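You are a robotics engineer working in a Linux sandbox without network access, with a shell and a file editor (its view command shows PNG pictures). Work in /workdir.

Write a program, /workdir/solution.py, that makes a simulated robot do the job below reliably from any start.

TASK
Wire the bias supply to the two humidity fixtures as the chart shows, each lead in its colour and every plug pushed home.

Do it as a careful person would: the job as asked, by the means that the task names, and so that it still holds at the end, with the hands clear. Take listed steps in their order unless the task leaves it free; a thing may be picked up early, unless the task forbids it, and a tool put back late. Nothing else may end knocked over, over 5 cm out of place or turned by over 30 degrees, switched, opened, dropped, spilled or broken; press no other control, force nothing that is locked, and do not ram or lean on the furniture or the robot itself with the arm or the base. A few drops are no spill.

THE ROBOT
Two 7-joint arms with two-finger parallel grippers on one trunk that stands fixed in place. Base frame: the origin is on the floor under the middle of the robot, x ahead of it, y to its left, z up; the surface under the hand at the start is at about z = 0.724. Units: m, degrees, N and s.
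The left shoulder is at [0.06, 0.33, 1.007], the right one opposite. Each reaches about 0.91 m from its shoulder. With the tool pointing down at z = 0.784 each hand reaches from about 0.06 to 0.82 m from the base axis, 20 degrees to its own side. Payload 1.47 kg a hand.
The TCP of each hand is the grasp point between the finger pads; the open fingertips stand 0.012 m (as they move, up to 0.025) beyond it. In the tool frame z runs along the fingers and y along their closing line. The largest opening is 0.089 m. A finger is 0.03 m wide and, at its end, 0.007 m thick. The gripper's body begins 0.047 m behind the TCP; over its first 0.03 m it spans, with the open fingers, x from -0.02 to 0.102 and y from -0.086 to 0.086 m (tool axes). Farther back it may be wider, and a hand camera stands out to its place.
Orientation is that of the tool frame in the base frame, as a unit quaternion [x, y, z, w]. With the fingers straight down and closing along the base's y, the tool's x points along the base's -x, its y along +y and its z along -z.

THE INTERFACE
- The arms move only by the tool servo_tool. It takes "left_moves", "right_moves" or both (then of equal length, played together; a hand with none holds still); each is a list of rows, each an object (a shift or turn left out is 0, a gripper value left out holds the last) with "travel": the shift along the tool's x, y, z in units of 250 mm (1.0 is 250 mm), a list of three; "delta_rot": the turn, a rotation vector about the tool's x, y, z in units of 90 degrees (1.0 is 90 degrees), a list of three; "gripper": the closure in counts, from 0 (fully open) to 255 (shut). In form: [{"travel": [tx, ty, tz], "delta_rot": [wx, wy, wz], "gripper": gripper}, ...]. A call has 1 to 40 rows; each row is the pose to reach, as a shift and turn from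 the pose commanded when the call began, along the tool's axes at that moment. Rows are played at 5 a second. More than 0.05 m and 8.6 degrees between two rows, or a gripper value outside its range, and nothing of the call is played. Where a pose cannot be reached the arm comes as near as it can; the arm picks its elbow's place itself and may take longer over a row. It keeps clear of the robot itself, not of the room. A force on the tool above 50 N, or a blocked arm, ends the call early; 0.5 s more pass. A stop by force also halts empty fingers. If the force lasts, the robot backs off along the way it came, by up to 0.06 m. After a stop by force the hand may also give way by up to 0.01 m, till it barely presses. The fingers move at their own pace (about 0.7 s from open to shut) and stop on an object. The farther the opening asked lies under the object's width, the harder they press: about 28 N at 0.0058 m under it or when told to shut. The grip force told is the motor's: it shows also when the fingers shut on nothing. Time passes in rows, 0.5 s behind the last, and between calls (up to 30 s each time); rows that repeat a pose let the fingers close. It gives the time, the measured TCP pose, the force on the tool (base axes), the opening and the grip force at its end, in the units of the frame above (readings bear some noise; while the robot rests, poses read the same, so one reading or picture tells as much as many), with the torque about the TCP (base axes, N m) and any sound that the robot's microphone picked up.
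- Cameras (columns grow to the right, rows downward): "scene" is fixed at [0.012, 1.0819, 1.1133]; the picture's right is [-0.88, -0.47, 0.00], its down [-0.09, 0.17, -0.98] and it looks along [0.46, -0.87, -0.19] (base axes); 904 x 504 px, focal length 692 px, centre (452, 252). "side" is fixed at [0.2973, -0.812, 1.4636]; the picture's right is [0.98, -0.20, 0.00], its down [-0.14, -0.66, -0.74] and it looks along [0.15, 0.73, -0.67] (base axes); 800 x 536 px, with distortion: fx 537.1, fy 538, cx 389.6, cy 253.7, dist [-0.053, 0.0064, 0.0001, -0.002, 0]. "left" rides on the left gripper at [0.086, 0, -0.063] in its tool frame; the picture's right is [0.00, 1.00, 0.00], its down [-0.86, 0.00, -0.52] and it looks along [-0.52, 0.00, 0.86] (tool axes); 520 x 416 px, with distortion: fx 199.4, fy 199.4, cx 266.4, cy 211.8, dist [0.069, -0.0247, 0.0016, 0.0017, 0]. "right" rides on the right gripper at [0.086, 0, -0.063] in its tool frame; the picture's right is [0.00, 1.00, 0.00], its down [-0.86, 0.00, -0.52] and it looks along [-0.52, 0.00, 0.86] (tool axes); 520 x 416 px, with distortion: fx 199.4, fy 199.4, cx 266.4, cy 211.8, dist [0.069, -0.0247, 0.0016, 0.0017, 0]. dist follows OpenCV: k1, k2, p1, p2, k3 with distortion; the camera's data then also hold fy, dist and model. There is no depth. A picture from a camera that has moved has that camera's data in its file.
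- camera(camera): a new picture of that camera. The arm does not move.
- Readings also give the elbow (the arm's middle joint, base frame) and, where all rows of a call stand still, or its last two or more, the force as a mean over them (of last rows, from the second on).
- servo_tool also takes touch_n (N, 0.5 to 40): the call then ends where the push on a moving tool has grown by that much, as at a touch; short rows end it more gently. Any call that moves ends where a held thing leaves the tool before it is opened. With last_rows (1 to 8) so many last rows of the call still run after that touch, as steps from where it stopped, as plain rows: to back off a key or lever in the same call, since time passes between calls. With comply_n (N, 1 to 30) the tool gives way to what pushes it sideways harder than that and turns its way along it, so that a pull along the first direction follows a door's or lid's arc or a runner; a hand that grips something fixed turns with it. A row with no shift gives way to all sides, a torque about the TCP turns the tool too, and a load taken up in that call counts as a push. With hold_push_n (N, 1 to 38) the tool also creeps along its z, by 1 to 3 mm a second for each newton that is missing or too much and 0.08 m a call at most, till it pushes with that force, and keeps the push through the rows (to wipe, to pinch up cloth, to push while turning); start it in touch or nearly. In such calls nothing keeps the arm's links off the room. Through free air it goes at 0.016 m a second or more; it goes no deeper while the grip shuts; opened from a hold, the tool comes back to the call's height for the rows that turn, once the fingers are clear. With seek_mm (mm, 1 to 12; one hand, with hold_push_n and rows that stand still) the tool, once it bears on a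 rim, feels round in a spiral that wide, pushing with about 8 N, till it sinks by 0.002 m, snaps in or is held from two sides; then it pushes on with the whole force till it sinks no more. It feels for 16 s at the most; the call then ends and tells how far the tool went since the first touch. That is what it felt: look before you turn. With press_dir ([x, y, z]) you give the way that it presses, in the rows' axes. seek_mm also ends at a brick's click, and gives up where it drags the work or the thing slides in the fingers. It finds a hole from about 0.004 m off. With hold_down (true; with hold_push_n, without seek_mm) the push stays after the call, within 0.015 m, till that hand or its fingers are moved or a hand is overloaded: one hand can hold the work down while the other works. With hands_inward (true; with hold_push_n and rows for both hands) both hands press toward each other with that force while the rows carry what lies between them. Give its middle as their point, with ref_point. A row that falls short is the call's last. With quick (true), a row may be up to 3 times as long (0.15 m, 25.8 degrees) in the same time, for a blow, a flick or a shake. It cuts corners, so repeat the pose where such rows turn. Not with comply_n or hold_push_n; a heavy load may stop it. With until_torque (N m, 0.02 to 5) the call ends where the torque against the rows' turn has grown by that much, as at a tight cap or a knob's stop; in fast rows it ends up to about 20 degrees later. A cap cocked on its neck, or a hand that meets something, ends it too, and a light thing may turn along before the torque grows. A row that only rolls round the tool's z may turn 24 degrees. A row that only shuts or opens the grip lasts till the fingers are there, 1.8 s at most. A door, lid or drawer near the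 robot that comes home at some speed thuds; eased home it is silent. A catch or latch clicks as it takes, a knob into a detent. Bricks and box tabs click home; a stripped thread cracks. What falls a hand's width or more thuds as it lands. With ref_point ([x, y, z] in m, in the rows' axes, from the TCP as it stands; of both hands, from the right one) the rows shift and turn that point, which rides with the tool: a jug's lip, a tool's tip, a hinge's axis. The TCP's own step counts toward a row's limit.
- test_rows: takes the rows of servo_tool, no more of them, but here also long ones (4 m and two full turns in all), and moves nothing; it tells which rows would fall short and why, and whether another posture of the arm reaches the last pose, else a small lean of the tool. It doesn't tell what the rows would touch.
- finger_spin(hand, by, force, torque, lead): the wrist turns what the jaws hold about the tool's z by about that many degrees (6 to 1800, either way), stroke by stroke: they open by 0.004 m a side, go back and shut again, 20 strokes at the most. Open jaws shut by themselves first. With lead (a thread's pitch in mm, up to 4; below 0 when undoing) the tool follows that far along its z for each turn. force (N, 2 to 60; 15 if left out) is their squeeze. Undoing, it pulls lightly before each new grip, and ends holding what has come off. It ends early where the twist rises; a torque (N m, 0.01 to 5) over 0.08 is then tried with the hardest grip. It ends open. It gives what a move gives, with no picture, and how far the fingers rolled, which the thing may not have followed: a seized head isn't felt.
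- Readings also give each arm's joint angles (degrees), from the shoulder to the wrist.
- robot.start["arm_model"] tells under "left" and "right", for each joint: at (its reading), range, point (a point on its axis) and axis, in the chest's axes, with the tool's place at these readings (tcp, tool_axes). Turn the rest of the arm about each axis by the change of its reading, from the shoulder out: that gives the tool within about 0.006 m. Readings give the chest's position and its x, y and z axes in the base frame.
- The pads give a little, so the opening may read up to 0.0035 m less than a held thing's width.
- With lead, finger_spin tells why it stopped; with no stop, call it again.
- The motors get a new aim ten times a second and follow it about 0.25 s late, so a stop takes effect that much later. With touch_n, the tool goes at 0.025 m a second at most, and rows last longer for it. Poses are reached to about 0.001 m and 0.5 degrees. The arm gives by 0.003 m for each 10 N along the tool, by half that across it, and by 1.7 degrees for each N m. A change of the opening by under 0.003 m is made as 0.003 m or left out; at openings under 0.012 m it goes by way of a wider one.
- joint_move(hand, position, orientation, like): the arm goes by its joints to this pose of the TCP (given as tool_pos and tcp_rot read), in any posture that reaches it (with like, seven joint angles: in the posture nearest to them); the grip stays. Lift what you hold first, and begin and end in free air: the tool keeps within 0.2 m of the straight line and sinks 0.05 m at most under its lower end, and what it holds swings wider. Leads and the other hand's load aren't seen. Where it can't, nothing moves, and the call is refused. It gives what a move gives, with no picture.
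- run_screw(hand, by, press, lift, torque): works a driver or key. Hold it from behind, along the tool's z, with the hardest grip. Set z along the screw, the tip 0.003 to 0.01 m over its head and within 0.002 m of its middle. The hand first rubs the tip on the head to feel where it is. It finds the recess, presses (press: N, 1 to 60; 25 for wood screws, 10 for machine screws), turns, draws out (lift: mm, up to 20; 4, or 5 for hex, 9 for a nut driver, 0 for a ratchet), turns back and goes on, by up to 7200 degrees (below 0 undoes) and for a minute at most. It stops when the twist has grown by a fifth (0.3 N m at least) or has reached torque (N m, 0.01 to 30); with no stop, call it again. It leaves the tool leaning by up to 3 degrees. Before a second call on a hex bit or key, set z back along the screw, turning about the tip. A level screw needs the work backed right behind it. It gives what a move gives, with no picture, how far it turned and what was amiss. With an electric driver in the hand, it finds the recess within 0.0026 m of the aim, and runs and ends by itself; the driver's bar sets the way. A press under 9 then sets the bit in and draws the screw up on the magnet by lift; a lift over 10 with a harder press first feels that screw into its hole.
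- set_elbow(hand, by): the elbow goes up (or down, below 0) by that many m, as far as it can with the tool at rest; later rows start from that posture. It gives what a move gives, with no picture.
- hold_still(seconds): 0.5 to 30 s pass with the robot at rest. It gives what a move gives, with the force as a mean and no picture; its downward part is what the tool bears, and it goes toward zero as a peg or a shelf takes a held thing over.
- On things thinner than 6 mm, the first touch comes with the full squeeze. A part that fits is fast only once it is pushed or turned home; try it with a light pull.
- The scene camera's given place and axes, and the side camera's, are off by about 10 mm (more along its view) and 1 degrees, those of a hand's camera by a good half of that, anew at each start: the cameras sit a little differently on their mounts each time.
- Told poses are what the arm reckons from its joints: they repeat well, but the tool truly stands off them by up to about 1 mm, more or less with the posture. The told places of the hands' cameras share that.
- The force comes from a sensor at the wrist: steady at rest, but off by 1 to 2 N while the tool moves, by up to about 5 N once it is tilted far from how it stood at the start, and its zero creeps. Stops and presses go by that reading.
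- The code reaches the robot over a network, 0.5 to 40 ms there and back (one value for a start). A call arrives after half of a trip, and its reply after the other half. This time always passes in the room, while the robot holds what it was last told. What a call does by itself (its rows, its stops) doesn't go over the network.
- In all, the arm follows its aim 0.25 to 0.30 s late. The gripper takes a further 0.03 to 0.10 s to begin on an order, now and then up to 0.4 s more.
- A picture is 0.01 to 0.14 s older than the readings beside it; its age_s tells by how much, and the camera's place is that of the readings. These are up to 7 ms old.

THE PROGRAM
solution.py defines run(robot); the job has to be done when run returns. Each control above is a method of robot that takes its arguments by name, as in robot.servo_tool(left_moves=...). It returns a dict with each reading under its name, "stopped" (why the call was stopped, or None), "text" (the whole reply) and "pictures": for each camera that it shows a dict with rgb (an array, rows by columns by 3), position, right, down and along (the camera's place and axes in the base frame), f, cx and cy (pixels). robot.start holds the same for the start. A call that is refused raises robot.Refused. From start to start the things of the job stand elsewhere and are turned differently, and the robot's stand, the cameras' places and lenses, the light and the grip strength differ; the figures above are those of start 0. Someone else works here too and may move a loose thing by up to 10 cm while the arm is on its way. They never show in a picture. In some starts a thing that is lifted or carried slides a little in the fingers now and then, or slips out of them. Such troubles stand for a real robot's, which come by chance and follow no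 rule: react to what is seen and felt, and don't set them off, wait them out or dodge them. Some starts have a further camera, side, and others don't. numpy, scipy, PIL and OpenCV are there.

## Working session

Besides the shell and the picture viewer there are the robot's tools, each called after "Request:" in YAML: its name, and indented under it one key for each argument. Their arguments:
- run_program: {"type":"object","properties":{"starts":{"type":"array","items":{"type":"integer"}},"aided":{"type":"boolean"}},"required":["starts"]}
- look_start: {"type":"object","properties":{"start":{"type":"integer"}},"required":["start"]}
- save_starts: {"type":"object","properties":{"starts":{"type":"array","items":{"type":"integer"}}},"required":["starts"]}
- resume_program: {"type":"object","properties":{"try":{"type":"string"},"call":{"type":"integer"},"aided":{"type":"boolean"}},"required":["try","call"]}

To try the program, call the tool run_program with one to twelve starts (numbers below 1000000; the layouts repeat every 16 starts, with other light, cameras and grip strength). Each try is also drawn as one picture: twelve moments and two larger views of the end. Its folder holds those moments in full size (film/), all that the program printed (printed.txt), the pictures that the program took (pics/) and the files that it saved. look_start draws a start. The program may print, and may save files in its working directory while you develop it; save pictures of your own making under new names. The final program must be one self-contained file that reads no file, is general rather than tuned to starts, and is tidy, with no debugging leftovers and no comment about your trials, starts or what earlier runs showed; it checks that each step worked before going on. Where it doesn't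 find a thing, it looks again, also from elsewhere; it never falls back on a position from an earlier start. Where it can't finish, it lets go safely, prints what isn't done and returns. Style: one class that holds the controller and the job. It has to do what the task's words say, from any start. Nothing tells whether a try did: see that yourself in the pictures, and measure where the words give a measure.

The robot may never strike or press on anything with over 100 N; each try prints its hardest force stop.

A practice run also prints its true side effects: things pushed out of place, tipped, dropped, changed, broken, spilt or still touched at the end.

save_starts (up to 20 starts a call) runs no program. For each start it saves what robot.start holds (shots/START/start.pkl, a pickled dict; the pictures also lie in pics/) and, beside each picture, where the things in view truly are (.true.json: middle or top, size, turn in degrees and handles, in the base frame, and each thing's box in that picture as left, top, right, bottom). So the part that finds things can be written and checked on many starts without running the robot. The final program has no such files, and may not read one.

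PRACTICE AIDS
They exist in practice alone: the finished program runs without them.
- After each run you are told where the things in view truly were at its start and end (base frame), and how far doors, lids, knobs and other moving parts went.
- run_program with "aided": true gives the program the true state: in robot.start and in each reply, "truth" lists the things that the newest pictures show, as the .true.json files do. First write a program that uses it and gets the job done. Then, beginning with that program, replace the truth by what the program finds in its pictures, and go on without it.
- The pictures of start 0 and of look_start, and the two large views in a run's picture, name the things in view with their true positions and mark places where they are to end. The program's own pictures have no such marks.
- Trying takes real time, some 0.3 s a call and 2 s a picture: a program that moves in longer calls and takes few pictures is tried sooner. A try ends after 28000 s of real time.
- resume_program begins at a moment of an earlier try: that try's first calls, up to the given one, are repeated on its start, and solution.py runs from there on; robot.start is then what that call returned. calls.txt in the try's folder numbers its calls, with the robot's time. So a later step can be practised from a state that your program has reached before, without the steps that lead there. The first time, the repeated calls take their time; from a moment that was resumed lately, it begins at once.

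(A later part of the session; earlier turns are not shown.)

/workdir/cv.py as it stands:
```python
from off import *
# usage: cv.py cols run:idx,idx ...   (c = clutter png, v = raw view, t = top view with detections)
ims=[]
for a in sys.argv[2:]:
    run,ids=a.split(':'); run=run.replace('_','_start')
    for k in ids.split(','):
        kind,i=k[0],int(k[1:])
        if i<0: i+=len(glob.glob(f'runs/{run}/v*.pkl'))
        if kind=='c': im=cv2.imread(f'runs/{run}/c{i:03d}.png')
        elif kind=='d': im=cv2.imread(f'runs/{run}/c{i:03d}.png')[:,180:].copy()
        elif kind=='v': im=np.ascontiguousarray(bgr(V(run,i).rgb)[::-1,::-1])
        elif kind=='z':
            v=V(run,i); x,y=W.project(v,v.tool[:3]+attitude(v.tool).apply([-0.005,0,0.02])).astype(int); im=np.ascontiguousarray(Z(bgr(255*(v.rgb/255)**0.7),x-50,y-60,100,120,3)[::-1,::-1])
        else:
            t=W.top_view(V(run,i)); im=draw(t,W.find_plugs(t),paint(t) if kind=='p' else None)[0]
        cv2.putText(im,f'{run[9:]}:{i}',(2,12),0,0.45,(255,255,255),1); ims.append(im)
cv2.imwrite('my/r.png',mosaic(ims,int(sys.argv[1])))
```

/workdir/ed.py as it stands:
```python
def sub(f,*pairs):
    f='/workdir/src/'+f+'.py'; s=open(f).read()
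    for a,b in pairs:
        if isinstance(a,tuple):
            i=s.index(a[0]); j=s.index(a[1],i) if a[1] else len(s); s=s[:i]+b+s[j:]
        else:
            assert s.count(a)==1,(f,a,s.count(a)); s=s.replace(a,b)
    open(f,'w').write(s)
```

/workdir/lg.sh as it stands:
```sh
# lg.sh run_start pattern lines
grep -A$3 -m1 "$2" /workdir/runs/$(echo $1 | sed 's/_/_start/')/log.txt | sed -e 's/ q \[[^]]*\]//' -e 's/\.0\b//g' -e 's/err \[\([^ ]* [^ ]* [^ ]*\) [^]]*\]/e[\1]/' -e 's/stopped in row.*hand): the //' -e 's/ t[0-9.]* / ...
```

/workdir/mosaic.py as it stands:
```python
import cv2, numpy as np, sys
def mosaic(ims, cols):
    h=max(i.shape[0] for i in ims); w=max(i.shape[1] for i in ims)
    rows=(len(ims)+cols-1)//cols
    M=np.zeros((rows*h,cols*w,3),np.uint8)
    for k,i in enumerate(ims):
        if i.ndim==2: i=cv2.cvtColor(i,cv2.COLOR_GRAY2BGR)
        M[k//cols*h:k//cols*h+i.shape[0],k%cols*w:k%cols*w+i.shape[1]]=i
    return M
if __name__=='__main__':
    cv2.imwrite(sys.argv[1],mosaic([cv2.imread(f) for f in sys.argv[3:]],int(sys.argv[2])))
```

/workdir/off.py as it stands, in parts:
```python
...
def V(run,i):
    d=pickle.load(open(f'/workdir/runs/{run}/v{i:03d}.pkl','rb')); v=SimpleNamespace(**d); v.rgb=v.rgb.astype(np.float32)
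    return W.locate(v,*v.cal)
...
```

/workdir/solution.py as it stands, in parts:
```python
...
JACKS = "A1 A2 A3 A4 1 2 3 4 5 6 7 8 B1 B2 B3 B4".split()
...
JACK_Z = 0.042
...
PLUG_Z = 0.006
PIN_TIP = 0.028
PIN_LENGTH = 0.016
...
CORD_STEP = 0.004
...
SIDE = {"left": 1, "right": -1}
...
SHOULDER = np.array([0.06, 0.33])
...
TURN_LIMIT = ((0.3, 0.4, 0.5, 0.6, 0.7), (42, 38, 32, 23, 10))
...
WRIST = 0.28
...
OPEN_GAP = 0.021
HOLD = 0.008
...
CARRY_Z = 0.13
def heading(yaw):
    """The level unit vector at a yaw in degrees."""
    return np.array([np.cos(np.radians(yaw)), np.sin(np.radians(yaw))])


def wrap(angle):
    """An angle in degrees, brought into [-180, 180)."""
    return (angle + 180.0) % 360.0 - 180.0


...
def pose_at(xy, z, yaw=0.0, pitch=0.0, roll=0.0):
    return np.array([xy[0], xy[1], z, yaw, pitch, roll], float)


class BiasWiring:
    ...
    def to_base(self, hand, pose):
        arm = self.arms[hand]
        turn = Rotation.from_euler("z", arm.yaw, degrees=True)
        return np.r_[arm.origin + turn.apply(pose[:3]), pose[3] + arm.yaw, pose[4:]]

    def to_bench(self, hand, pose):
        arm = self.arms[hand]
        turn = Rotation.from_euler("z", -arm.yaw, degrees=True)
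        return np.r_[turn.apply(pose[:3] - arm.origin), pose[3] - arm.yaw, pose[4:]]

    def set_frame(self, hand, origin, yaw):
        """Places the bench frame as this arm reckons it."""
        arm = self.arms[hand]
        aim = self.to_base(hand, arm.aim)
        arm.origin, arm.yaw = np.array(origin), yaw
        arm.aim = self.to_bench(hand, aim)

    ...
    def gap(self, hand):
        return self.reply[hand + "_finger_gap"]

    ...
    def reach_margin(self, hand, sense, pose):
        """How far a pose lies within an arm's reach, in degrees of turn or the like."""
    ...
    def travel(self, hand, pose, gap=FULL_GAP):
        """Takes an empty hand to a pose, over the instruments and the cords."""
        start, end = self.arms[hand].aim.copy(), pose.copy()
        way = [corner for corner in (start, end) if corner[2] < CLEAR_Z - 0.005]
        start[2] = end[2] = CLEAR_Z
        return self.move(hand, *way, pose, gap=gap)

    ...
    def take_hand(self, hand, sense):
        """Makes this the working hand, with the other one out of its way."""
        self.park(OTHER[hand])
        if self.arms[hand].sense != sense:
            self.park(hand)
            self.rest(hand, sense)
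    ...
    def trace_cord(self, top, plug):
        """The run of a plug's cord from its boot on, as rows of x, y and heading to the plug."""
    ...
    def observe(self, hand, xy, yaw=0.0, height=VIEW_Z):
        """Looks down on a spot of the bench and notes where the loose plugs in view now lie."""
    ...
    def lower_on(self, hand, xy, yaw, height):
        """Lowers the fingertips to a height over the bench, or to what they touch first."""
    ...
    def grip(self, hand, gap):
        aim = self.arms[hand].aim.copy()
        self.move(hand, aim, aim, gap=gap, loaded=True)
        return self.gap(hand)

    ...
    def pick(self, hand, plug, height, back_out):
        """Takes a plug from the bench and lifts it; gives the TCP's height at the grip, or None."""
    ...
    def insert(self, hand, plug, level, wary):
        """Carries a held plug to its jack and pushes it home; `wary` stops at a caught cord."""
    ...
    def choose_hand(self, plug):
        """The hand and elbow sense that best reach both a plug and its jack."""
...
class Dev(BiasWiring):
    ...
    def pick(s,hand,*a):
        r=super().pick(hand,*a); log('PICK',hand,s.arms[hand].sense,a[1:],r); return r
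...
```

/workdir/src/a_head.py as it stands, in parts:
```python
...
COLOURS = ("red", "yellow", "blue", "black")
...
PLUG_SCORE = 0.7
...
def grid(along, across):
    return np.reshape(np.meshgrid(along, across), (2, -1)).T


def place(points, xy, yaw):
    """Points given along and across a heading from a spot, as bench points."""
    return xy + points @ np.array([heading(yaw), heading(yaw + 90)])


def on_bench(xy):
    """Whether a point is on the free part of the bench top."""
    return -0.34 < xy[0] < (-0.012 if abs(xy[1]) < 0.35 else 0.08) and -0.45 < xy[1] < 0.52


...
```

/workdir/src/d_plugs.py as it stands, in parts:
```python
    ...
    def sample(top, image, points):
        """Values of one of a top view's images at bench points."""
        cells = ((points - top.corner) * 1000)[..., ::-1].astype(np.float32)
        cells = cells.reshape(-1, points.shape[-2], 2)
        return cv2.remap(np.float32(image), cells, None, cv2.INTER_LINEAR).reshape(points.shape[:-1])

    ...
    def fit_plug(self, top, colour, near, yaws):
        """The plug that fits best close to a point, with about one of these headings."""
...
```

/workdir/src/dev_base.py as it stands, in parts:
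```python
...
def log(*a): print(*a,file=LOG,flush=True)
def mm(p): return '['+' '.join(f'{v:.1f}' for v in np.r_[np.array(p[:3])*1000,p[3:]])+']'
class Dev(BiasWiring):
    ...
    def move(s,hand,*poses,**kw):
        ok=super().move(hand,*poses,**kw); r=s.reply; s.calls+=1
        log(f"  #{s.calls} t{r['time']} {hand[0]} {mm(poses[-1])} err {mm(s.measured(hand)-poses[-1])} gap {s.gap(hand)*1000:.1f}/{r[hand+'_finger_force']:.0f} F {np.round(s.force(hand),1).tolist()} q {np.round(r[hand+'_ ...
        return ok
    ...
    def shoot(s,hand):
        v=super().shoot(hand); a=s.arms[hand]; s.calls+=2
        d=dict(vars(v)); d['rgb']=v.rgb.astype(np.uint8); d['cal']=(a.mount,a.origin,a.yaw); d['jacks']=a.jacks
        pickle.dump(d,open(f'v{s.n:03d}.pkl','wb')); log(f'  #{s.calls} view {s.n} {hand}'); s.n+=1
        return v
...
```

View /workdir/my/r.png

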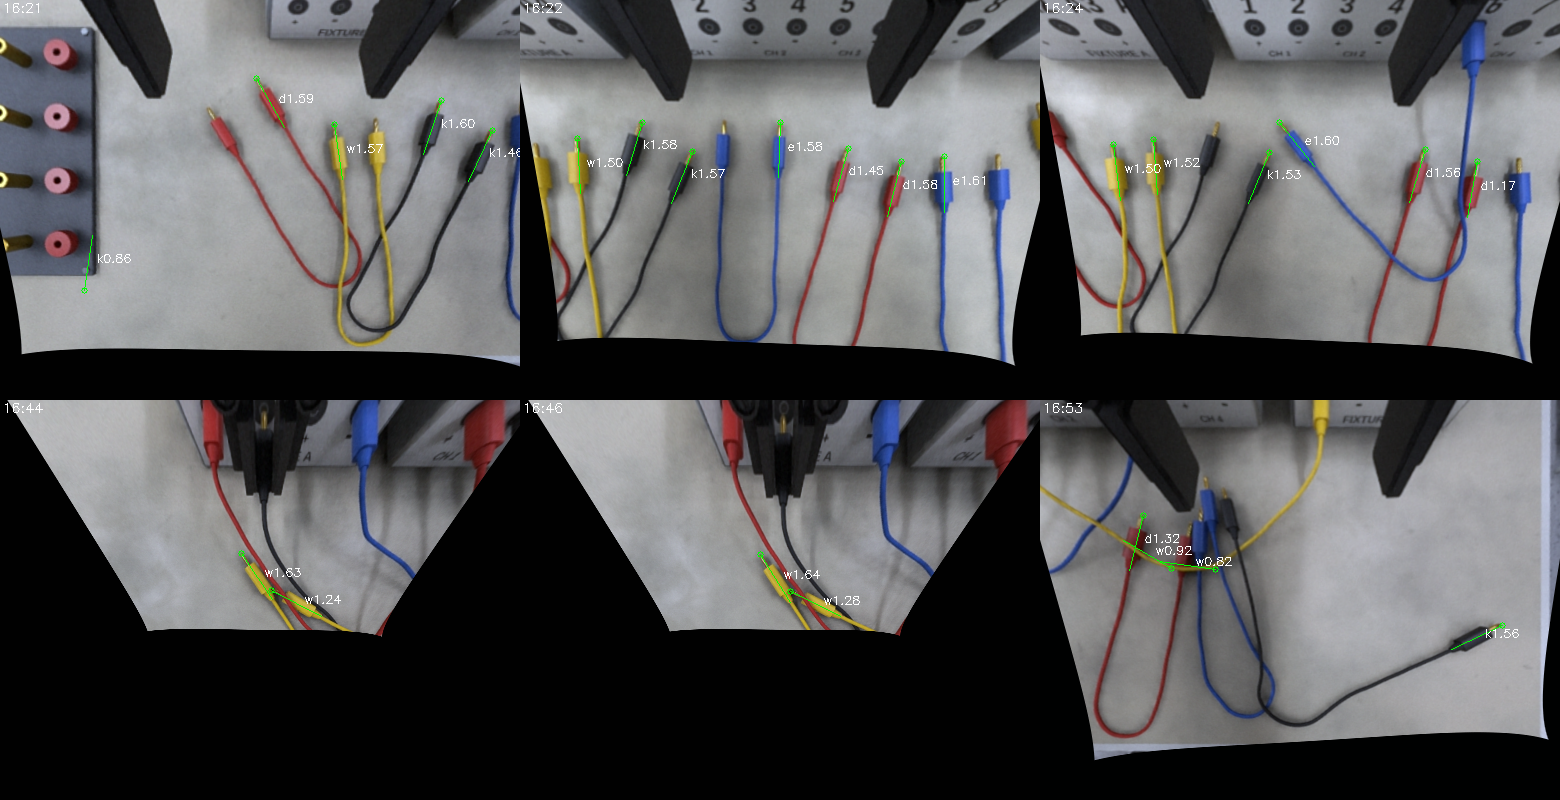

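```bash
cd /workdir && cp -r src src_v8 && python - <<'E'
from ed import sub
sub('a_head',('REACH = (0.22, 0.72)\n','NEAREST = 0.22\n'),('CORD_LENGTH = 0.34','CORD_LENGTH = 0.37'),
('VIEW_Z = 0.12\nCARRY_Z = 0.13\n','VIEW_Z = 0.15\nCARRY_Z = 0.13\n# How far a carried plug keeps from its mate, so that the cord clears the bench but stays slack.\nTETHER = 0.24\n'),
('def attitude(pose):','''def farthest(z):
    """How far from its shoulder a hand that points down reaches, at a height in the base frame."""
    return 0.066 + np.sqrt(0.645 ** 2 - (z - 0.76) ** 2)


def attitude(pose):'''))
sub('b_motion',(('\n    def reach_margin','    def travel'),'''    def reach_margin(self, hand, sense, pose, leeway=0):
        """How far a pose lies within an arm's reach, in degrees of turn or the like.

        `leeway` is by how many degrees the hand may miss the pose's yaw.
        """
        base = self.to_base(hand, pose)
        out = base[:2] - SHOULDER * [1, SIDE[hand]]
        radius = np.linalg.norm(out)
        turn = sense * (base[3] - np.degrees(np.arctan2(out[1], out[0])))
        return min(turn + leeway + np.interp(radius, *TURN_LIMIT), 240 - turn,
                   400 * (farthest(base[2]) - radius), 400 * (radius - NEAREST))

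    def within_reach(self, hand, pose):
        """The nearest pose that the arm takes with ease."""
        base, sense = self.to_base(hand, pose), self.arms[hand].sense
        out = base[:2] - SHOULDER * [1, SIDE[hand]]
        radius = np.clip(np.linalg.norm(out), NEAREST, farthest(base[2]))
        bearing = np.degrees(np.arctan2(out[1], out[0]))
        base[:2] += radius * heading(bearing) - out
        base[3] = bearing + sense * max(sense * (base[3] - bearing), -np.interp(radius, *TURN_LIMIT))
        base[4] = max(base[4], -np.degrees((farthest(base[2]) - radius) / WRIST))
        return self.to_bench(hand, base)

'''))
sub('e_handle',('    def put_down(self','''    def arch(self, hand, plug, goal):
        """The way of a held plug to above a goal, high enough to lift its cord off the bench."""
        mate = plug.mate
        poses = np.linspace(self.arms[hand].aim, goal, 5)
        apart = np.linalg.norm(poses[:, :2] - mate.xy + PIN_TIP * heading(mate.yaw), axis=1)
        rise = np.sqrt(np.maximum(TETHER ** 2 - apart ** 2, 0))
        poses[:, 2] = np.maximum(CARRY_Z, rise + 0.06 * mate.home)
        return [self.within_reach(hand, pose) for pose in poses]

    def put_down(self'''),
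("        if not self.move(hand, pose_at(before, CARRY_Z), step=0.025,","        if not self.move(hand, *self.arch(hand, plug, before), step=0.025,"),
("0.0095 < self.gap(hand) < 0.0135","0.0095 < self.gap(hand) < 0.0143"))
E
cat > mkstate.py <<'E'
# mkstate.py run lastview  -> src/dev_state.py with calibration
from off import *
run,last=sys.argv[1],int(sys.argv[2]); C={}
for i in range(14,last+1):
    v=V(run,i); C[v.hand]=(v.cal[0].tolist(),v.cal[1].tolist(),float(v.cal[2]),v.jacks.tolist())
open('src/dev_state.py','w').write('CAL='+repr(C)+'''
def restore(j):
    for h,(m,o,y,k) in CAL.items():
        a=j.arms[h]; a.mount=np.array(m); a.jacks=np.array(k); j.set_frame(h,o,y); a.sense=SIDE[h]
''')
E
python mkstate.py 008_start16 21
cat > src/dev_exp.py <<'E'
def P(c,x,y,yaw,jack): return SimpleNamespace(colour=c,xy=np.array([x,y])/1000,yaw=yaw,jack=JACKS.index(jack),home=False,in_view=True,score=1.5)
def run(robot):
  j=Dev(robot); restore(j); j.arms['right'].resting=True
  try:
    L=PLUGS
    for a,b in zip(L[::2],L[1::2]): a.mate,b.mate=b,a
    j.plugs=L; D={JACKS[p.jack]:p for p in L}
    def drag(hand,sense,p,length,way):
        j.take_hand(hand,sense); top=j.observe(hand,p.xy); cord=j.trace_cord(top,p); k=min(int(length/CORD_STEP),len(cord)-3)
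        xy,yaw=cord[k,:2],wrap(cord[k-1:k+3,2].mean()); log('INFO hold',k,len(cord),mm(xy),yaw)
        if j.reach_margin(hand,sense,pose_at(xy,0,yaw))<-10 and abs(yaw)>45: yaw=wrap(yaw+180)
        j.lower_on(hand,xy,yaw,-0.003 if xy[0]>-0.33 else -0.01); j.grip(hand,0.0)
        j.move(hand,j.arms[hand].aim+[0,0,0.012,0,0,0])
        j.move(hand,j.within_reach(hand,pose_at(xy-way*heading(p.yaw),0.043,yaw)),touch_n=4); j.grip(hand,OPEN_GAP)
        p.xy=p.xy-way*heading(p.yaw); j.observe(hand,p.xy+[0.02,0])
    def wire(hand,sense,p):
        j.take_hand(hand,sense); j.observe(hand,p.xy)
        hand,sense=j.choose_hand(p); j.take_hand(hand,sense); j.observe(hand,p.xy)
        p.level=j.pick(hand,p,0.002,0); j.insert(hand,p,p.level,False); j.observe(hand,p.mate.xy+[0.02,0]); return hand
    drag('left',1,D['A3'],0.185,0.07)
    drag('right',-1,D['7'],0.185,0.085)
    drag('right',-1,D['4'],0.12,0.08)
    p=D['7']; h=wire('right',-1,p)
    # unplug and hoist
    jack=j.arms[h].jacks[p.jack]; seat=pose_at(jack[:2]-[PIN_TIP-PIN_LENGTH+HOLD,0],p.level+JACK_Z-PLUG_Z)
    j.travel(h,seat+[0,0,0.03,0,0,0],OPEN_GAP); j.move(h,seat,touch_n=4); j.grip(h,0.0); j.move(h,seat-[0.035,0,0,0,0,0],step=0.006); j.shoot(h)
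    y=jack[1]-0.0
    j.move(h,pose_at((-0.1,y),0.15),j.within_reach(h,pose_at((-0.17,y+0.12),0.46)),touch_n=5); robot.camera(camera='side')
    j.move(h,j.within_reach(h,pose_at((-0.17,y),0.24)),step=0.015); robot.camera(camera='side')
    p.home=False; p.mate.xy=np.array([-0.22,y+0.12]); j.insert(h,p,p.level,False); j.observe(h,p.mate.xy+[0.04,0])
    wire('right',-1,D['B3']); j.observe('right',np.array([-0.1,-0.18]))
    wire('left',1,D['A3']); wire('left',1,D['5'])
  except Exception:
    import traceback; log(traceback.format_exc()); print(traceback.format_exc()[-400:])
E
python - <<'E'
import re
L=[l for l in open('runs/008_start16/log.txt') if l.startswith('  found')][:8]
S=sorted([p for l in L for p in eval(l[8:]) if p[4]>1.3],key=lambda p:-p[4]); K=[]
for p in S:
    if all(abs(p[1]-q[1])+abs(p[2]-q[2])>15 for q in K): K.append(p)
K.sort(key=lambda p:-p[2]); print(K)
N=dict(d='red',w='yellow',k='black',e='blue'); J='A1 1 A3 5 A2 2 A4 6 7 B3 4 B2 3 B1 8 B4'.split()
open('src/dev_exp.py','a').write('PLUGS=['+','.join(f"P('{N[p[0]]}',{p[1]},{p[2]},{p[3]},'{j}')" for p,j in zip(K,J))+']\n')
E
cat src/[a-z]_*.py src/dev_base.py src/dev_state.py src/dev_exp.py > solution.py; python -m py_compile solution.py; sed -n 68,76p runs/008_start16/calls.txt; grep -B3 "view 21 " runs/008_start16/log.txt | cut -c1-80; ls runs/008_start16/pics | head -5
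```

```text
[('d', -94, 389, 32, 1.4), ('d', -65, 341, 30, 1.59), ('w', -113, 273, 8, 1.6), ('w', -108, 234, 2, 1.61), ('k', -90, 179, -18, 1.6), ('k', -118, 130, -24, 1.61), ('e', -90, 89, -2, 1.6), ('e', -92, 33, -2, 1.59), ('d', -117, -28, -16, 1.59), ('d', -131, -83, -16, 1.6), ('e', -127, -132, 2, 1.6), ('e', -125, -188, 2, 1.59), ('w', -73, -234, 12, 1.61), ('w', -59, -289, 14, 1.52), ('k', -200, -313, -14, 1.6), ('k', -214, -366, -14, 1.63)]
68 77.4 s hold_still
69 77.4 s camera
70 79.5 s servo_tool
71 80.5 s hold_still
72 80.5 s camera
73 82.3 s servo_tool
74 83.9 s joint_move
75 87.8 s servo_tool
76 88.8 s hold_still
  #69 view 20 left
  found [('d', -94, 389, 32, 1.4), ('w', -108, 234, 2, 1.61), ('w', -113, 273, 8
  #70 t79.5 l [-100.0 350.0 140.0 0.0 -20.0 0.0] err [-0.6 -1.6 0.0 -0.0 0.1 -0.
  #72 view 21 left
000_left.json
000_left.png
000_right.json
000_right.png
000_scene.json
```

Request:
resume_program:
  try: "008_start16"
  call: 72

```text
start 16: the program ran to its end; ended at 243 s after 96 calls; force stops 0; side effects: none; picture: runs/009_start16/film.png
truly, at the start (base frame, m): red test lead middle [0.413, 0.196, 0.731]; red banana plug middle [0.487, 0.292, 0.734], turned -51.0 degrees; red banana plug middle [0.522, 0.248, 0.734], turned -51.0 degrees; black test lead middle [0.39, 0.093, 0.731]; black banana plug middle [0.519, 0.085, 0.734], turned -99.0 degrees; black banana plug middle [0.498, 0.032, 0.734], turned -106.0 degrees; yellow test lead middle [0.37, 0.131, 0.733]; yellow banana plug middle [0.483, 0.175, 0.734], turned -74.0 degrees; yellow banana plug middle [0.494, 0.137, 0.734], turned -79.0 degrees; blue test lead middle [0.416, -0.044, 0.731]; blue banana plug middle [0.531, -0.005, 0.734],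 turned -85.0 degrees; blue banana plug middle [0.536, -0.061, 0.734], turned -85.0 degrees; yellow test lead middle [0.494, -0.391, 0.731]; yellow banana plug middle [0.593, -0.322, 0.734], turned -69.0 degrees; yellow banana plug middle [0.613, -0.374, 0.734], turned -69.0 degrees; blue test lead middle [0.408, -0.278, 0.731]
truly, at the end (base frame, m): red test lead middle [0.413, 0.196, 0.731]; red banana plug middle [0.487, 0.292, 0.734], turned -51.0 degrees; red banana plug middle [0.522, 0.248, 0.734], turned -51.0 degrees; black test lead middle [0.383, 0.092, 0.731]; black banana plug middle [0.516, 0.085, 0.734], turned -102.0 degrees; black banana plug middle [0.489, 0.034, 0.734], turned -106.0 degrees; yellow test lead middle [0.368, 0.129, 0.733]; yellow banana plug middle [0.483, 0.175, 0.735], turned -74.0 degrees; yellow banana plug middle [0.488, 0.136, 0.734], turned -78.0 degrees; blue test lead middle [0.416, -0.044, 0.731]; blue banana plug middle [0.531, -0.005, 0.734], turned -85.0 degrees; blue banana plug middle [0.536, -0.061, 0.734], turned -85.0 degrees; yellow test lead middle [0.494, -0.391, 0.731]; yellow banana plug middle [0.593, -0.322, 0.734], turned -69.0 degrees; yellow banana plug middle [0.613, -0.374, 0.734], turned -69.0 degrees; blue test lead middle [0.333, -0.286, 0.729]
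insert(hand,p,p.level,False); j.observe(hand,p.mate.xy+[0.02,0]); return hand
                                    ~~~~~~~~^^^^^^^^^^^^^^^^^^^^^^
  File "solution.py", line 747, in insert
    mouth = pose_at(jack[:2] - [PIN_TIP + HOLD, 0], level + JACK_Z - PLUG_Z)
                                                    ~~~~~~^~~~~~~~
TypeError: unsupported operand type(s) for +: 'NoneType' and 'float'
```

```bash
cd /workdir; sh lg.sh 009_16 "#1 " 120 135 | grep -v found | grep -v "gap 88"; python cv.py 3 009_16:t1,t3,t5,t9,t12,t14
```

```text
  #3 view 0 left
INFO hold 46 51 [-308.1 245] 96
  #4 l [-308.1 245 80 96 0 0] e[0.3 0.3 0.1] gap 20.8/0 F [0.1, -0, 0.2]   
  #5 l [-308.1 245 22 96 0 0] e[-0.4 -1 5.8] gap 20.8/0 F [-0.8, 1, 3.6]  force on the tool changed by as much as was asked; the c 
  #6 l [-308.5 244 28.3 96 -0.1 0.2] e[0.5 0.7 -0.4] gap 20.8/0 F [-1, -0.5, 2.5]   
  #7 l [-308.4 244.2 28.2 96 -0.1 0.2] e[0.1 1.5 -0.3] gap 0/23 F [0.1, -0.3, 0.3]   
  #8 l [-308.4 244.2 40.2 96 -0.1 0.2] e[-0.1 1.5 0] gap 0/23 F [0.2, -0.7, 0.4]   
  #9 l [-377.4 235.3 43 96 0 0] e[-0 1.8 -0.1] gap 0/23 F [0, 0, 0.5]   
  #10 l [-377.5 235.8 43 96 0 -0.1] e[-0 1.4 -0.1] gap 20.8/0 F [-0, -0.1, 0.2]   
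  #13 view 1 left
  #15 rest left 1
  #18 view 2 right
INFO hold 46 51 [-314.4 -4.7] 74
  #19 r [-314.4 -4.7 80 74 0 0] e[-0.9 -0.8 0.3] gap 20.8/0 F [0.2, 0.1, -0.3]   
  #20 r [-314.4 -4.7 22 74 0 0] e[0.1 -0.7 3.7] gap 20.8/0 F [-0, -0.1, 0.1]  force on the tool changed by as much as was asked; the  
  #21 r [-314.3 -5.4 26.2 73.9 -0.1 -0.1] e[0.1 1.3 -0.4] gap 20.8/0 F [0.2, -0, -0.3]   
  #22 r [-314.3 -5 26.1 73.9 -0.1 -0.1] e[0.1 0.9 -0.3] gap 3.2/28 F [0.2, -0, -0.4]   
  #23 r [-314.3 -5 38.1 73.9 -0.1 -0.1] e[-0.2 1 -0.9] gap 3.2/28 F [0.3, 0.1, -0.8]   
  #24 r [-396.9 15.9 43 74 0 0] e[0.6 0.2 -0.3] gap 2.9/28 F [0.3, -0.5, -0.6]   
  #25 r [-396.7 16 42.9 74 0.1 0.1] e[0.5 0.2 -0.2] gap 20.8/0 F [0.3, -0.3, -0.5]   
  #28 view 3 right
  #31 view 4 right
INFO hold 30 51 [-275.3 -134.7] 4
  #32 r [-275.3 -134.7 80 4 0 0] e[-0.1 0.2 -0.3] gap 20.3/0 F [0.2, -0.2, -0.3]   
  #33 r [-275.3 -134.7 22 4 0 0] e[0.2 1 3.7] gap 20.3/0 F [-0.2, 0.1, 0.5]  force on the tool changed by as much as was asked; the  
  #34 r [-275.1 -133.7 26.2 4.2 -0 -0.1] e[-0 -0.2 -0.5] gap 20.3/0 F [0.2, 0.2, -0.1]   
  #35 r [-275.1 -133.7 26 4.2 -0 -0.1] e[0.7 -0.8 -0.3] gap 2.9/28 F [0.1, -0.1, -0.4]   
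  #36 r [-275.1 -133.7 38 4.2 -0 -0.1] e[-0.7 -0.8 0] gap 2.9/28 F [0.4, -0.1, -0.6]   
  #37 r [-355.3 -137.5 43 4 0 0] e[0.2 -0.9 -0] gap 2.9/28 F [0.8, 0.1, -0.5]   
  #38 r [-355.2 -137.7 43 3.9 -0 0.1] e[0.4 -0.3 -0] gap 20.8/0 F [0.3, 0.1, -0.7]   
  #41 view 5 right
  #44 view 6 right
  #47 view 7 right
  #48 r [-213.1 8.2 80 -20 0 0] e[0.2 -0.2 0.5] gap 20.8/0 F [0.6, 0, -0.6]   
  #49 r [-213.1 8.2 27 -20 0 0] e[-0.3 0 0.5] gap 20.8/0 F [0.3, -0.1, -0.5]   
  #50 r [-213.2 8.2 27.1 -20 0 0.1] e[-0.2 0 0.2] gap 12/28 F [0.3, -0, -0.5]   
  #51 r [-213.1 8.2 130 -20 0 0] e[-0.6 -0.6 0.7] gap 12/28 F [0.8, -0.4, -0.8]   
  #52 r [-45.9 -89.8 130 0 0 0] e[1.1 0.4 -0.6] gap 12/28 F [0.5, -0.2, -0.6]   
  #53 r [-45.9 -89.8 71.4 0 0 0] e[0 0.7 -0.3] gap 12/28 F [0.3, -0, -0.6]   
  #54 r [-45.9 -89.8 63.4 0 0 0] e[0.1 0.1 0.4] gap 12/28 F [0.4, -0.1, -0.6]   
  #55 r [-23.9 -89.8 63.4 0 0 0] e[-2.8 -0.1 -0.2] gap 12/28 F [-8.5, -1.6, 2.5]   
  #56 r [-17.9 -90.4 66.7 0 0.6 0] e[-6.9 0.5 -3.4] gap 12/28 F [-15, -1.1, 0.5]   
  #57 r [-11.9 -90.8 69.2 0 1.2 0] e[-8.5 0.7 -6] gap 12/28 F [-17.2, -1.4, -3.2] snap  
  #58 r [-20.3 -89.8 63.4 0 0 0] e[-0 -0.4 -0.4] gap 12/28 F [-0.9, -1.2, -0.6]   
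  #59 r [-20.3 -89.8 63.4 0 0 0] e[0.1 -0.1 -0.1] gap 20.8/0 F [0.3, -0.5, -0.5]   
  #62 view 8 right
  #63 r [-19.9 -89.8 93.4 0 0 0] e[-0.1 0.3 -0.7] gap 20.8/0 F [0.8, -0.3, -1]   
  #64 r [-19.9 -89.8 63.4 0 0 0] e[-0.5 0.4 -0.3] gap 20.8/0 F [0.5, -0.1, -0.3]   
  #65 r [-20 -89.7 63.3 -0 -0 -0] e[-0.5 0.1 -0.2] gap 12/28 F [-0.1, -0.8, -0.5]   
  #66 r [-54.9 -89.8 63.4 0 0 0] e[0 -0.3 0.1] gap 12/28 F [0.6, 0, -0.6] pop  
  #68 view 9 right
  #69 r [-170 30.2 460 -0 0 0] e[-0.1 -0.9 0.6] gap 12/28 F [0.5, -0.1, -1.1]   
  #70 r [-170 -89.8 240 -0 0 0] e[-0 -0.2 -0.7] gap 12/28 F [0.5, 0, -0.8]   
  #71 r [-45.9 -89.8 130 0 0 0] e[0.6 0.5 -0] gap 12/28 F [0.6, -0.3, -0.9]   
  #72 r [-45.9 -89.8 71.4 0 0 0] e[0.3 0.7 0.2] gap 12/28 F [0.5, -0.2, -0.9]   
  #73 r [-45.9 -89.8 63.4 0 0 0] e[0.9 0 0.4] gap 12/28 F [0.3, -0.1, -0.9]   
  #74 r [-23.9 -89.8 63.4 0 0 0] e[-2.5 -0 -0.5] gap 12/28 F [-8.1, -2.5, 2.6]   
  #75 r [-17.9 -90.7 66.8 0 0.6 0] e[-7 0.5 -3.6] gap 12/28 F [-14.6, -1.7, 0.4]   
  #76 r [-11.9 -91.4 69.4 0 1.2 0] e[-8.4 1.2 -6.1] gap 12/28 F [-16.5, -0.4, -3.5] snap  
  #77 r [-20.2 -89.8 63.4 0 0 0] e[-0.2 -0.3 -0.3] gap 12/27 F [1, -0.5, -2.5]   
  #78 r [-20.2 -89.8 63.4 0 0 0] e[0.1 -0.2 0] gap 20.8/0 F [0.4, -0.2, -0.8]   
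  #81 view 10 right
  #84 view 11 right
  #86 rest right -1
  #87 rest right 1
  #90 view 12 right
  #91 r [-249.3 -9.1 80 102 0 0] e[-0.1 0.7 -0.7] gap 20.8/0 F [0.6, -0.2, -0.6]   
  #92 r [-249.3 -9.1 27 102 0 0] e[-0.2 0.4 0.1] gap 20.8/0 F [0.3, 0.1, -0.5]   
  #93 r [-249.4 -9 27 102 -0 -0] e[-0 0.3 0.2] gap 14.4/28 F [0.4, 0.1, -0.4]   
  #94 r [-249.4 -9 27 102 -0 -0] e[-0 0.3 0.2] gap 21.1/0 F [0.4, 0.1, -0.4]   
Traceback (most recent call last):
  File "solution.py", line 933, in run
    wire('right',-1,D['B3']); j.observe('right',np.array([-0.1,-0.18]))
    ~~~~^^^^^^^^^^^^^^^^^^^^
  File "solution.py", line 921, in wire
    p.level=j.pick(hand,p,0.002,0); j.insert(hand,p,p.level,False); j.observe(hand,p.mate.xy+[0.02,0]); return hand
                                    ~~~~~~~~^^^^^^^^^^^^^^^^^^^^^^
  File "solution.py", line 747, in insert
    mouth = pose_at(jack[:2] - [PIN_TIP + HOLD, 0], level + JACK_Z - PLUG_Z)
                                                    ~~~~~~^~~~~~~~
TypeError: unsupported operand type(s) for +: 'NoneType' and 'float'
Traceback (most recent call last):
  File "/workdir/cv.py", line 15, in <module>
    t=W.top_view(V(run,i)); im=draw(t,W.find_plugs(t),paint(t) if kind=='p' else None)[0]
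                 ~^^^^^^^
  File "/workdir/off.py", line 11, in V
    d=pickle.load(open(f'/workdir/runs/{run}/v{i:03d}.pkl','rb')); v=SimpleNamespace(**d); v.rgb=v.rgb.astype(np.float32)
                  ~~~~^^^^^^^^^^^^^^^^^^^^^^^^^^^^^^^^^^^^^^^^^^
FileNotFoundError: [Errno 2] No such file or directory: '/workdir/runs/009_start16/v014.pkl'
```

View /workdir/my/r.png

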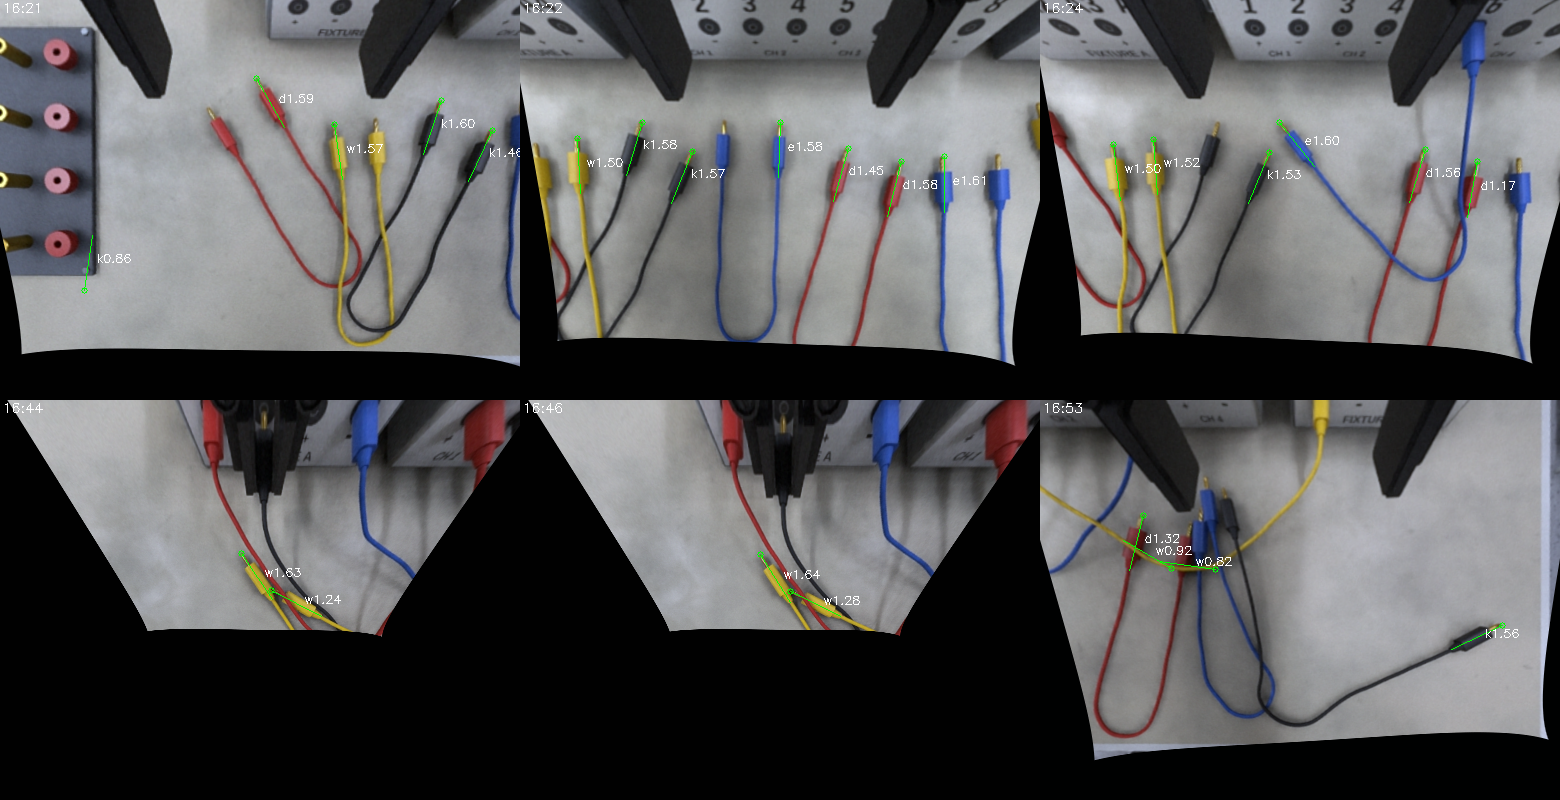

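```bash
cd /workdir && python cv.py 3 009_16:t3,t5,t8,t10 && python - <<'E'
import cv2,glob,numpy as np
a=cv2.imread('my/r.png'); f=sorted(glob.glob('runs/009_start16/pics/*side.png'))[-2:]
for k,n in enumerate(f): a[400:800,520*(k+1):520*(k+2)]=cv2.imread(n)[30:430,150:670]
cv2.imwrite('my/r.png',a)
E
```

```text
(no output)
```

View /workdir/my/r.png

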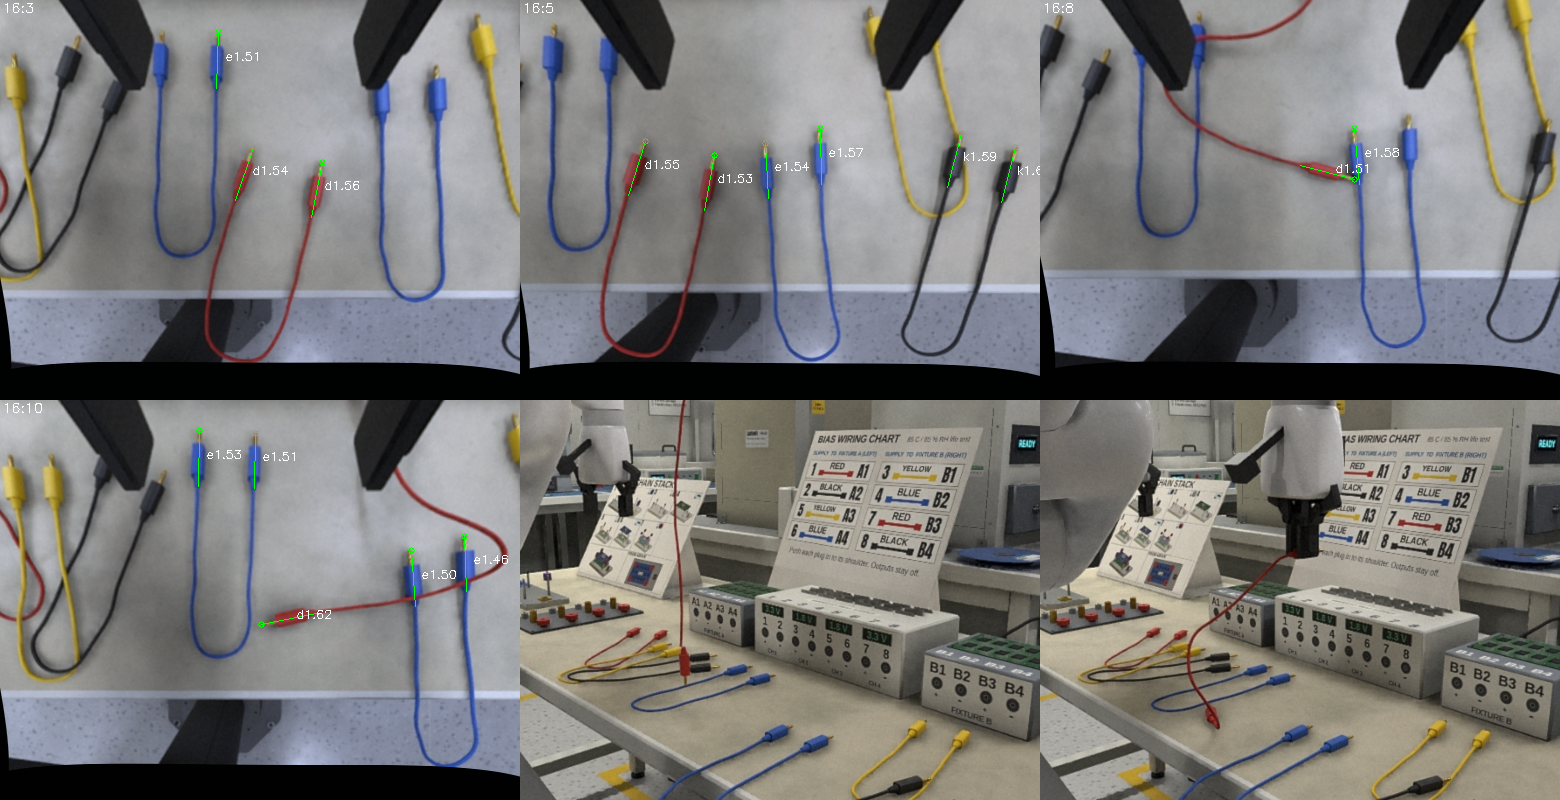

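```bash
cd /workdir && for r in 16 17 19 21 23; do grep -E "view|PUSH" runs/008_start$r/log.txt | grep -B1 -E "missed|stuck" | grep -v "^--" | awk '{printf "%s ", ($1=="PUSH"?$2:$3)}'; echo " <- $r"; done; sh lg.sh 008_17 "SEEN 58" 34 110 | grep -v view
```

```text
44 missed 45 missed  <- 16
59 missed 60 missed 61 stuck  <- 17
47 missed  <- 19
48 missed 49 stuck  <- 21
35 missed 62 missed 63 missed  <- 23
SEEN 58 yellow->5 at [-216, 219] 4 crowd 0 cord 51
  #390 r [-224.1 218.8 80 4 0 0] e[-0.2 -0.3 -0.6] gap 20.8/0 F [0.6, -0.2, -0.6]   
  #391 r [-224.1 218.8 26.5 4 0 0] e[-0.1 -0.4 0.5] gap 20.8/0 F [0.6, 0.1, -0.5]   
  #392 r [-224.1 218.7 26.7 4 0 -0] e[0 -0.3 0.4] gap 12/28 F [0.8, -0.1, -0.4]   
  #393 r [-224.1 218.8 130 4 0 0] e[0.1 -0.1 0.2] gap 12/28 F [0.5, 0.1, -0.7]   
PICK right -1 (0.0015, np.float64(0)) 0.02702022151887873
  #394 r [-46.1 -18 130 0 0 0] e[-0.3 -0.5 0] gap 12/28 F [0.7, -0, -0.5]   
  #395 r [-46.1 -18 71 0 0 0] e[-0.2 0.2 -0] gap 12/28 F [0.8, -0.2, -0.7]   
  #396 r [-46.1 -18 63 0 0 0] e[-0.4 0.1 -0.5] gap 12/28 F [0.5, 0.1, -0.7]   
  #399 r [-24.1 -18 63 0 0 0] e[-10.5 1.5 -1.1] gap 12/28 F [-21, -3.6, 4.1]   
  #400 r [-46.1 -18 63 0 0 0] e[-0.4 -0.5 -0] gap 12/27 F [1, 0, -0.6]   
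PUSH missed
  #401 r [-46.1 -18 66 0 0 0] e[0.4 -0.1 0.3] gap 12/28 F [0.4, -0, -0.7]   
  #404 r [-24.1 -18 66 0 0 0] e[-10.2 1.5 -1.5] gap 12/28 F [-20.7, -3.7, 4.2]   
  #405 r [-46.1 -18 66 0 0 0] e[-0.3 0 0.1] gap 12/28 F [0.7, -0.1, -0.2]   
PUSH missed
  #406 r [-46.1 -18 60 0 0 0] e[0.2 0.1 0.2] gap 12/28 F [0.6, -0.2, -0.6]   
  #409 r [-24.1 -18 60 0 0 0] e[-5.9 0.4 -2.2] gap 12/28 F [-11.6, -2.2, 0.6]   
  #410 r [-18.1 -18.9 62.5 0 0.6 0] e[-11.8 1.3 -4.4] gap 12/28 F [-23.5, -4.8, 2.8]   
  #411 r [-12.1 -20.8 65.8 0 1.2 0] e[-17.4 3.2 -7.8] gap 12/28 F [-32.3, -3.6, -0.7]   
  #412 r [-7 -22.2 67.4 0 1.7 0] e[-15.1 4.7 -8.3] gap 12/28 F [-25.1, 0.7, -3.9]   
  #413 r [-1 -21.9 68 0 2.3 0] e[-14.8 4 -7.2] gap 12/28 F [-22.9, 0.8, -4.8]   
  #414 r [5 -21.6 68.3 0 2.9 0] e[-20.6 3.8 -7.5] gap 12/28 F [-41.1, -6.8, 4.5]   
  #415 r [-46.1 -18 60 0 0 0] e[0.2 -0.1 0.1] gap 12/28 F [0.7, 0.1, -0.6]   
PUSH stuck
PUTDOWN
  #416 r [-160 67.3 110 0 0 0] e[-0.3 0.1 0.5] gap 12/28 F [0.7, -0.4, -0.5]   
  #417 r [-160.1 67.3 30 0 0 0] e[-0.1 1.1 0.1] gap 12/28 F [0.9, -0.2, -0.4]   
  #418 r [-160.1 67.7 30 0.1 -0 0] e[-0.1 0.2 -0.1] gap 20.8/0 F [0.6, -0.3, -0.2]   
  #419 r [-150.1 67.7 120 0.1 -20 0] e[-0.1 0 -0.2] gap 88.8/0 F [0.5, -0.3, -0.5]   
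  found [('w', -165, 67, -8, 1.58), ('w', -171, 261, 38, 1.39)]
```

```bash
cd /workdir && python - <<'E'
import re,glob,numpy as np
for d in sorted(glob.glob('runs/00[78]_*')):
    L=open(d+'/log.txt').read().splitlines(); o=[]
    for a,b in zip(L,L[1:]):
        if 'snap' in b and ' F ' in a:
            f=lambda l:-float(re.search(r'F \[([-\d.]+)',l)[1]); x=lambda l:float(re.search(r'\[([-\d.]+)',l)[1])+float(re.search(r'err \[([-\d.]+)',l)[1])
            o.append((f(a),f(b),x(b)))
    if o: o=np.array(o); print(d[5:],len(o),'before',o[:,0].min(),np.median(o[:,0]).round(),o[:,0].max(),'after max',o[:,1].max(),'x',o[:,2].min().round(1),o[:,2].max().round(1))
E
python cv.py 5 008_16:z44,z46,z25 008_17:z59,z61,z63 008_19:z47 008_21:z48 008_23:z35,z62
```

```text
007_start0 15 before 2.9 8.0 15.8 after max 23.6 x -21.8 -17.7
007_start11 15 before 5.5 8.0 18.4 after max 29.7 x -21.5 -18.7
007_start4 15 before 3.6 5.0 19.7 after max 27.8 x -24.2 -17.1
008_start16 13 before 6.0 12.0 29.4 after max 22.6 x -22.3 -16.8
008_start17 15 before 9.1 12.0 23.7 after max 22.2 x -20.6 -17.7
008_start18 16 before 9.1 14.0 19.9 after max 22.8 x -21.3 -18.5
008_start19 16 before 7.1 16.0 33.2 after max 30.8 x -20.9 -16.2
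008_start21 16 before 6.8 12.0 17.1 after max 21.9 x -21.6 -18.8
008_start23 16 before 7.6 15.0 29.9 after max 35.4 x -22.4 -15.7
008_start25 15 before 6.3 12.0 27.9 after max 26.7 x -22.6 -16.9
```

View /workdir/my/r.png

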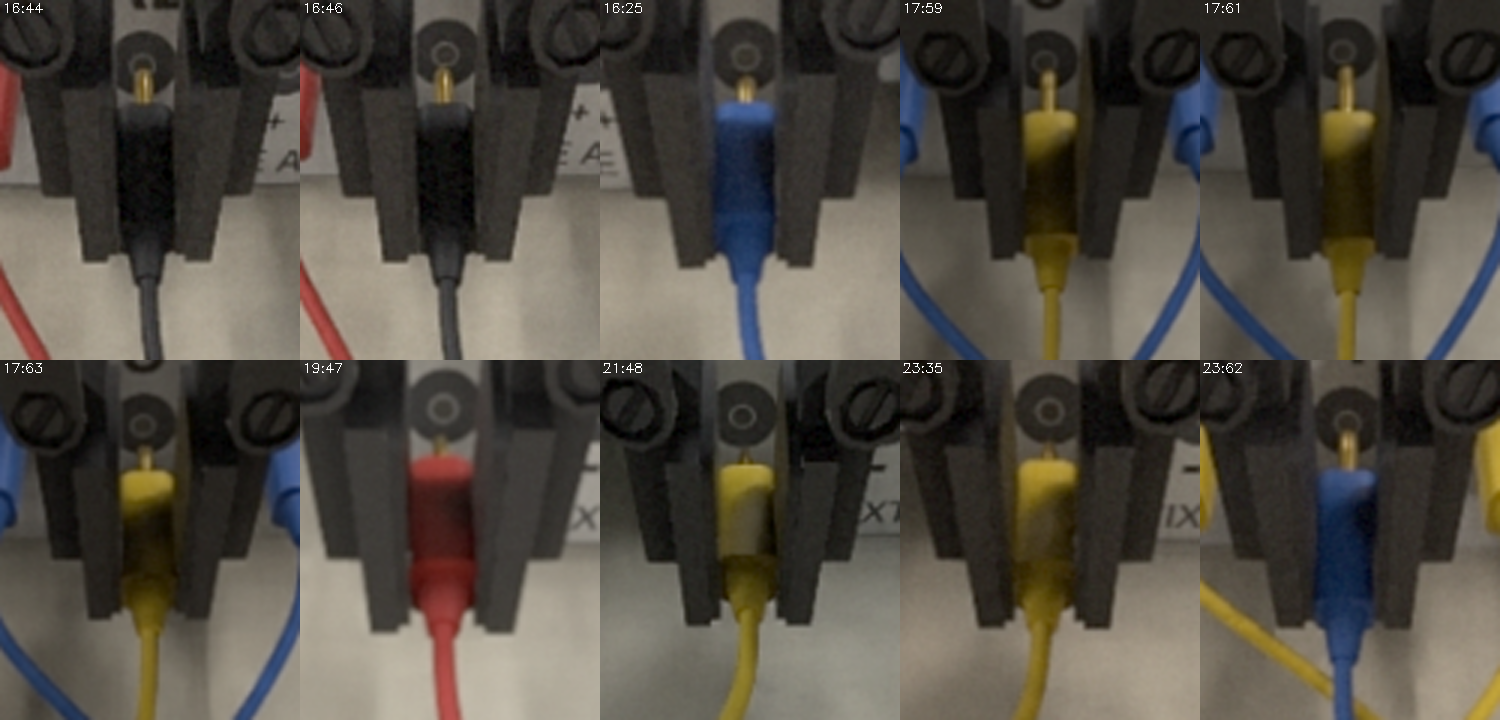

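```bash
cd /workdir && python - <<'E'
from ed import sub
sub('d_plugs',(('    def find_plugs','    def trace_cord'),'''    @staticmethod
    def overlap(plug, other):
        """Whether two fits lie too much on each other to be two plugs."""
        body = grid((-0.014, -0.007, 0, 0.007), (0,))
        return cdist(place(body, plug.xy, plug.yaw), place(body, other.xy, other.yaw)).min() < 0.0095

    def find_plugs(self, top):
        """The loose plugs that a top view shows whole."""
        plugs = []
        for colour in COLOURS:
            bulk = cv2.GaussianBlur(top.cover[colour], (0, 0), 5.0)
            peaks = np.argwhere((bulk == ndimage.maximum_filter(bulk, 11)) & (bulk > 0.42)
                                & (cv2.blur(top.cover[colour], (41, 41)) < 0.62))
            fits = []
            for spot in top.corner + 0.001 * peaks:
                if on_bench(spot) and np.linalg.norm(spot - top.eye[:2]) < top.eye[2]:
                    fit = self.fit_plug(top, colour, spot, range(-180, 180, 12))
                    fits += [fit, self.fit_plug(top, colour, spot, [fit.yaw + 180])]
                    for beside in place(grid((-0.018, 0, 0.018), (-0.016, 0.016)), fit.xy, fit.yaw):
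                        if self.sample(top, bulk, beside[None])[0] > 0.42:
                            fits.append(self.fit_plug(top, colour, beside, range(-180, 180, 12)))
            for plug in sorted(fits, key=lambda fit: -fit.score):
                if plug.score > PLUG_SCORE and not any(self.overlap(plug, other) for other in plugs
                                                       if other.colour == colour):
                    plugs.append(plug)
        outline = grid((-0.036, 0, 0.03), (-0.008, 0.008))
        return [plug for plug in plugs
                if self.sample(top, top.seen, place(outline, plug.xy, plug.yaw)).all()]

'''))
sub('a_head',('from scipy.spatial.transform','from scipy.spatial.distance import cdist\nfrom scipy.spatial.transform'))
E
time python cv.py 3 008_23:t65,t70,p70 008_16:t52,t94,t99
```

```text
real	0m1.526s
user	0m1.537s
sys	0m0.136s
```

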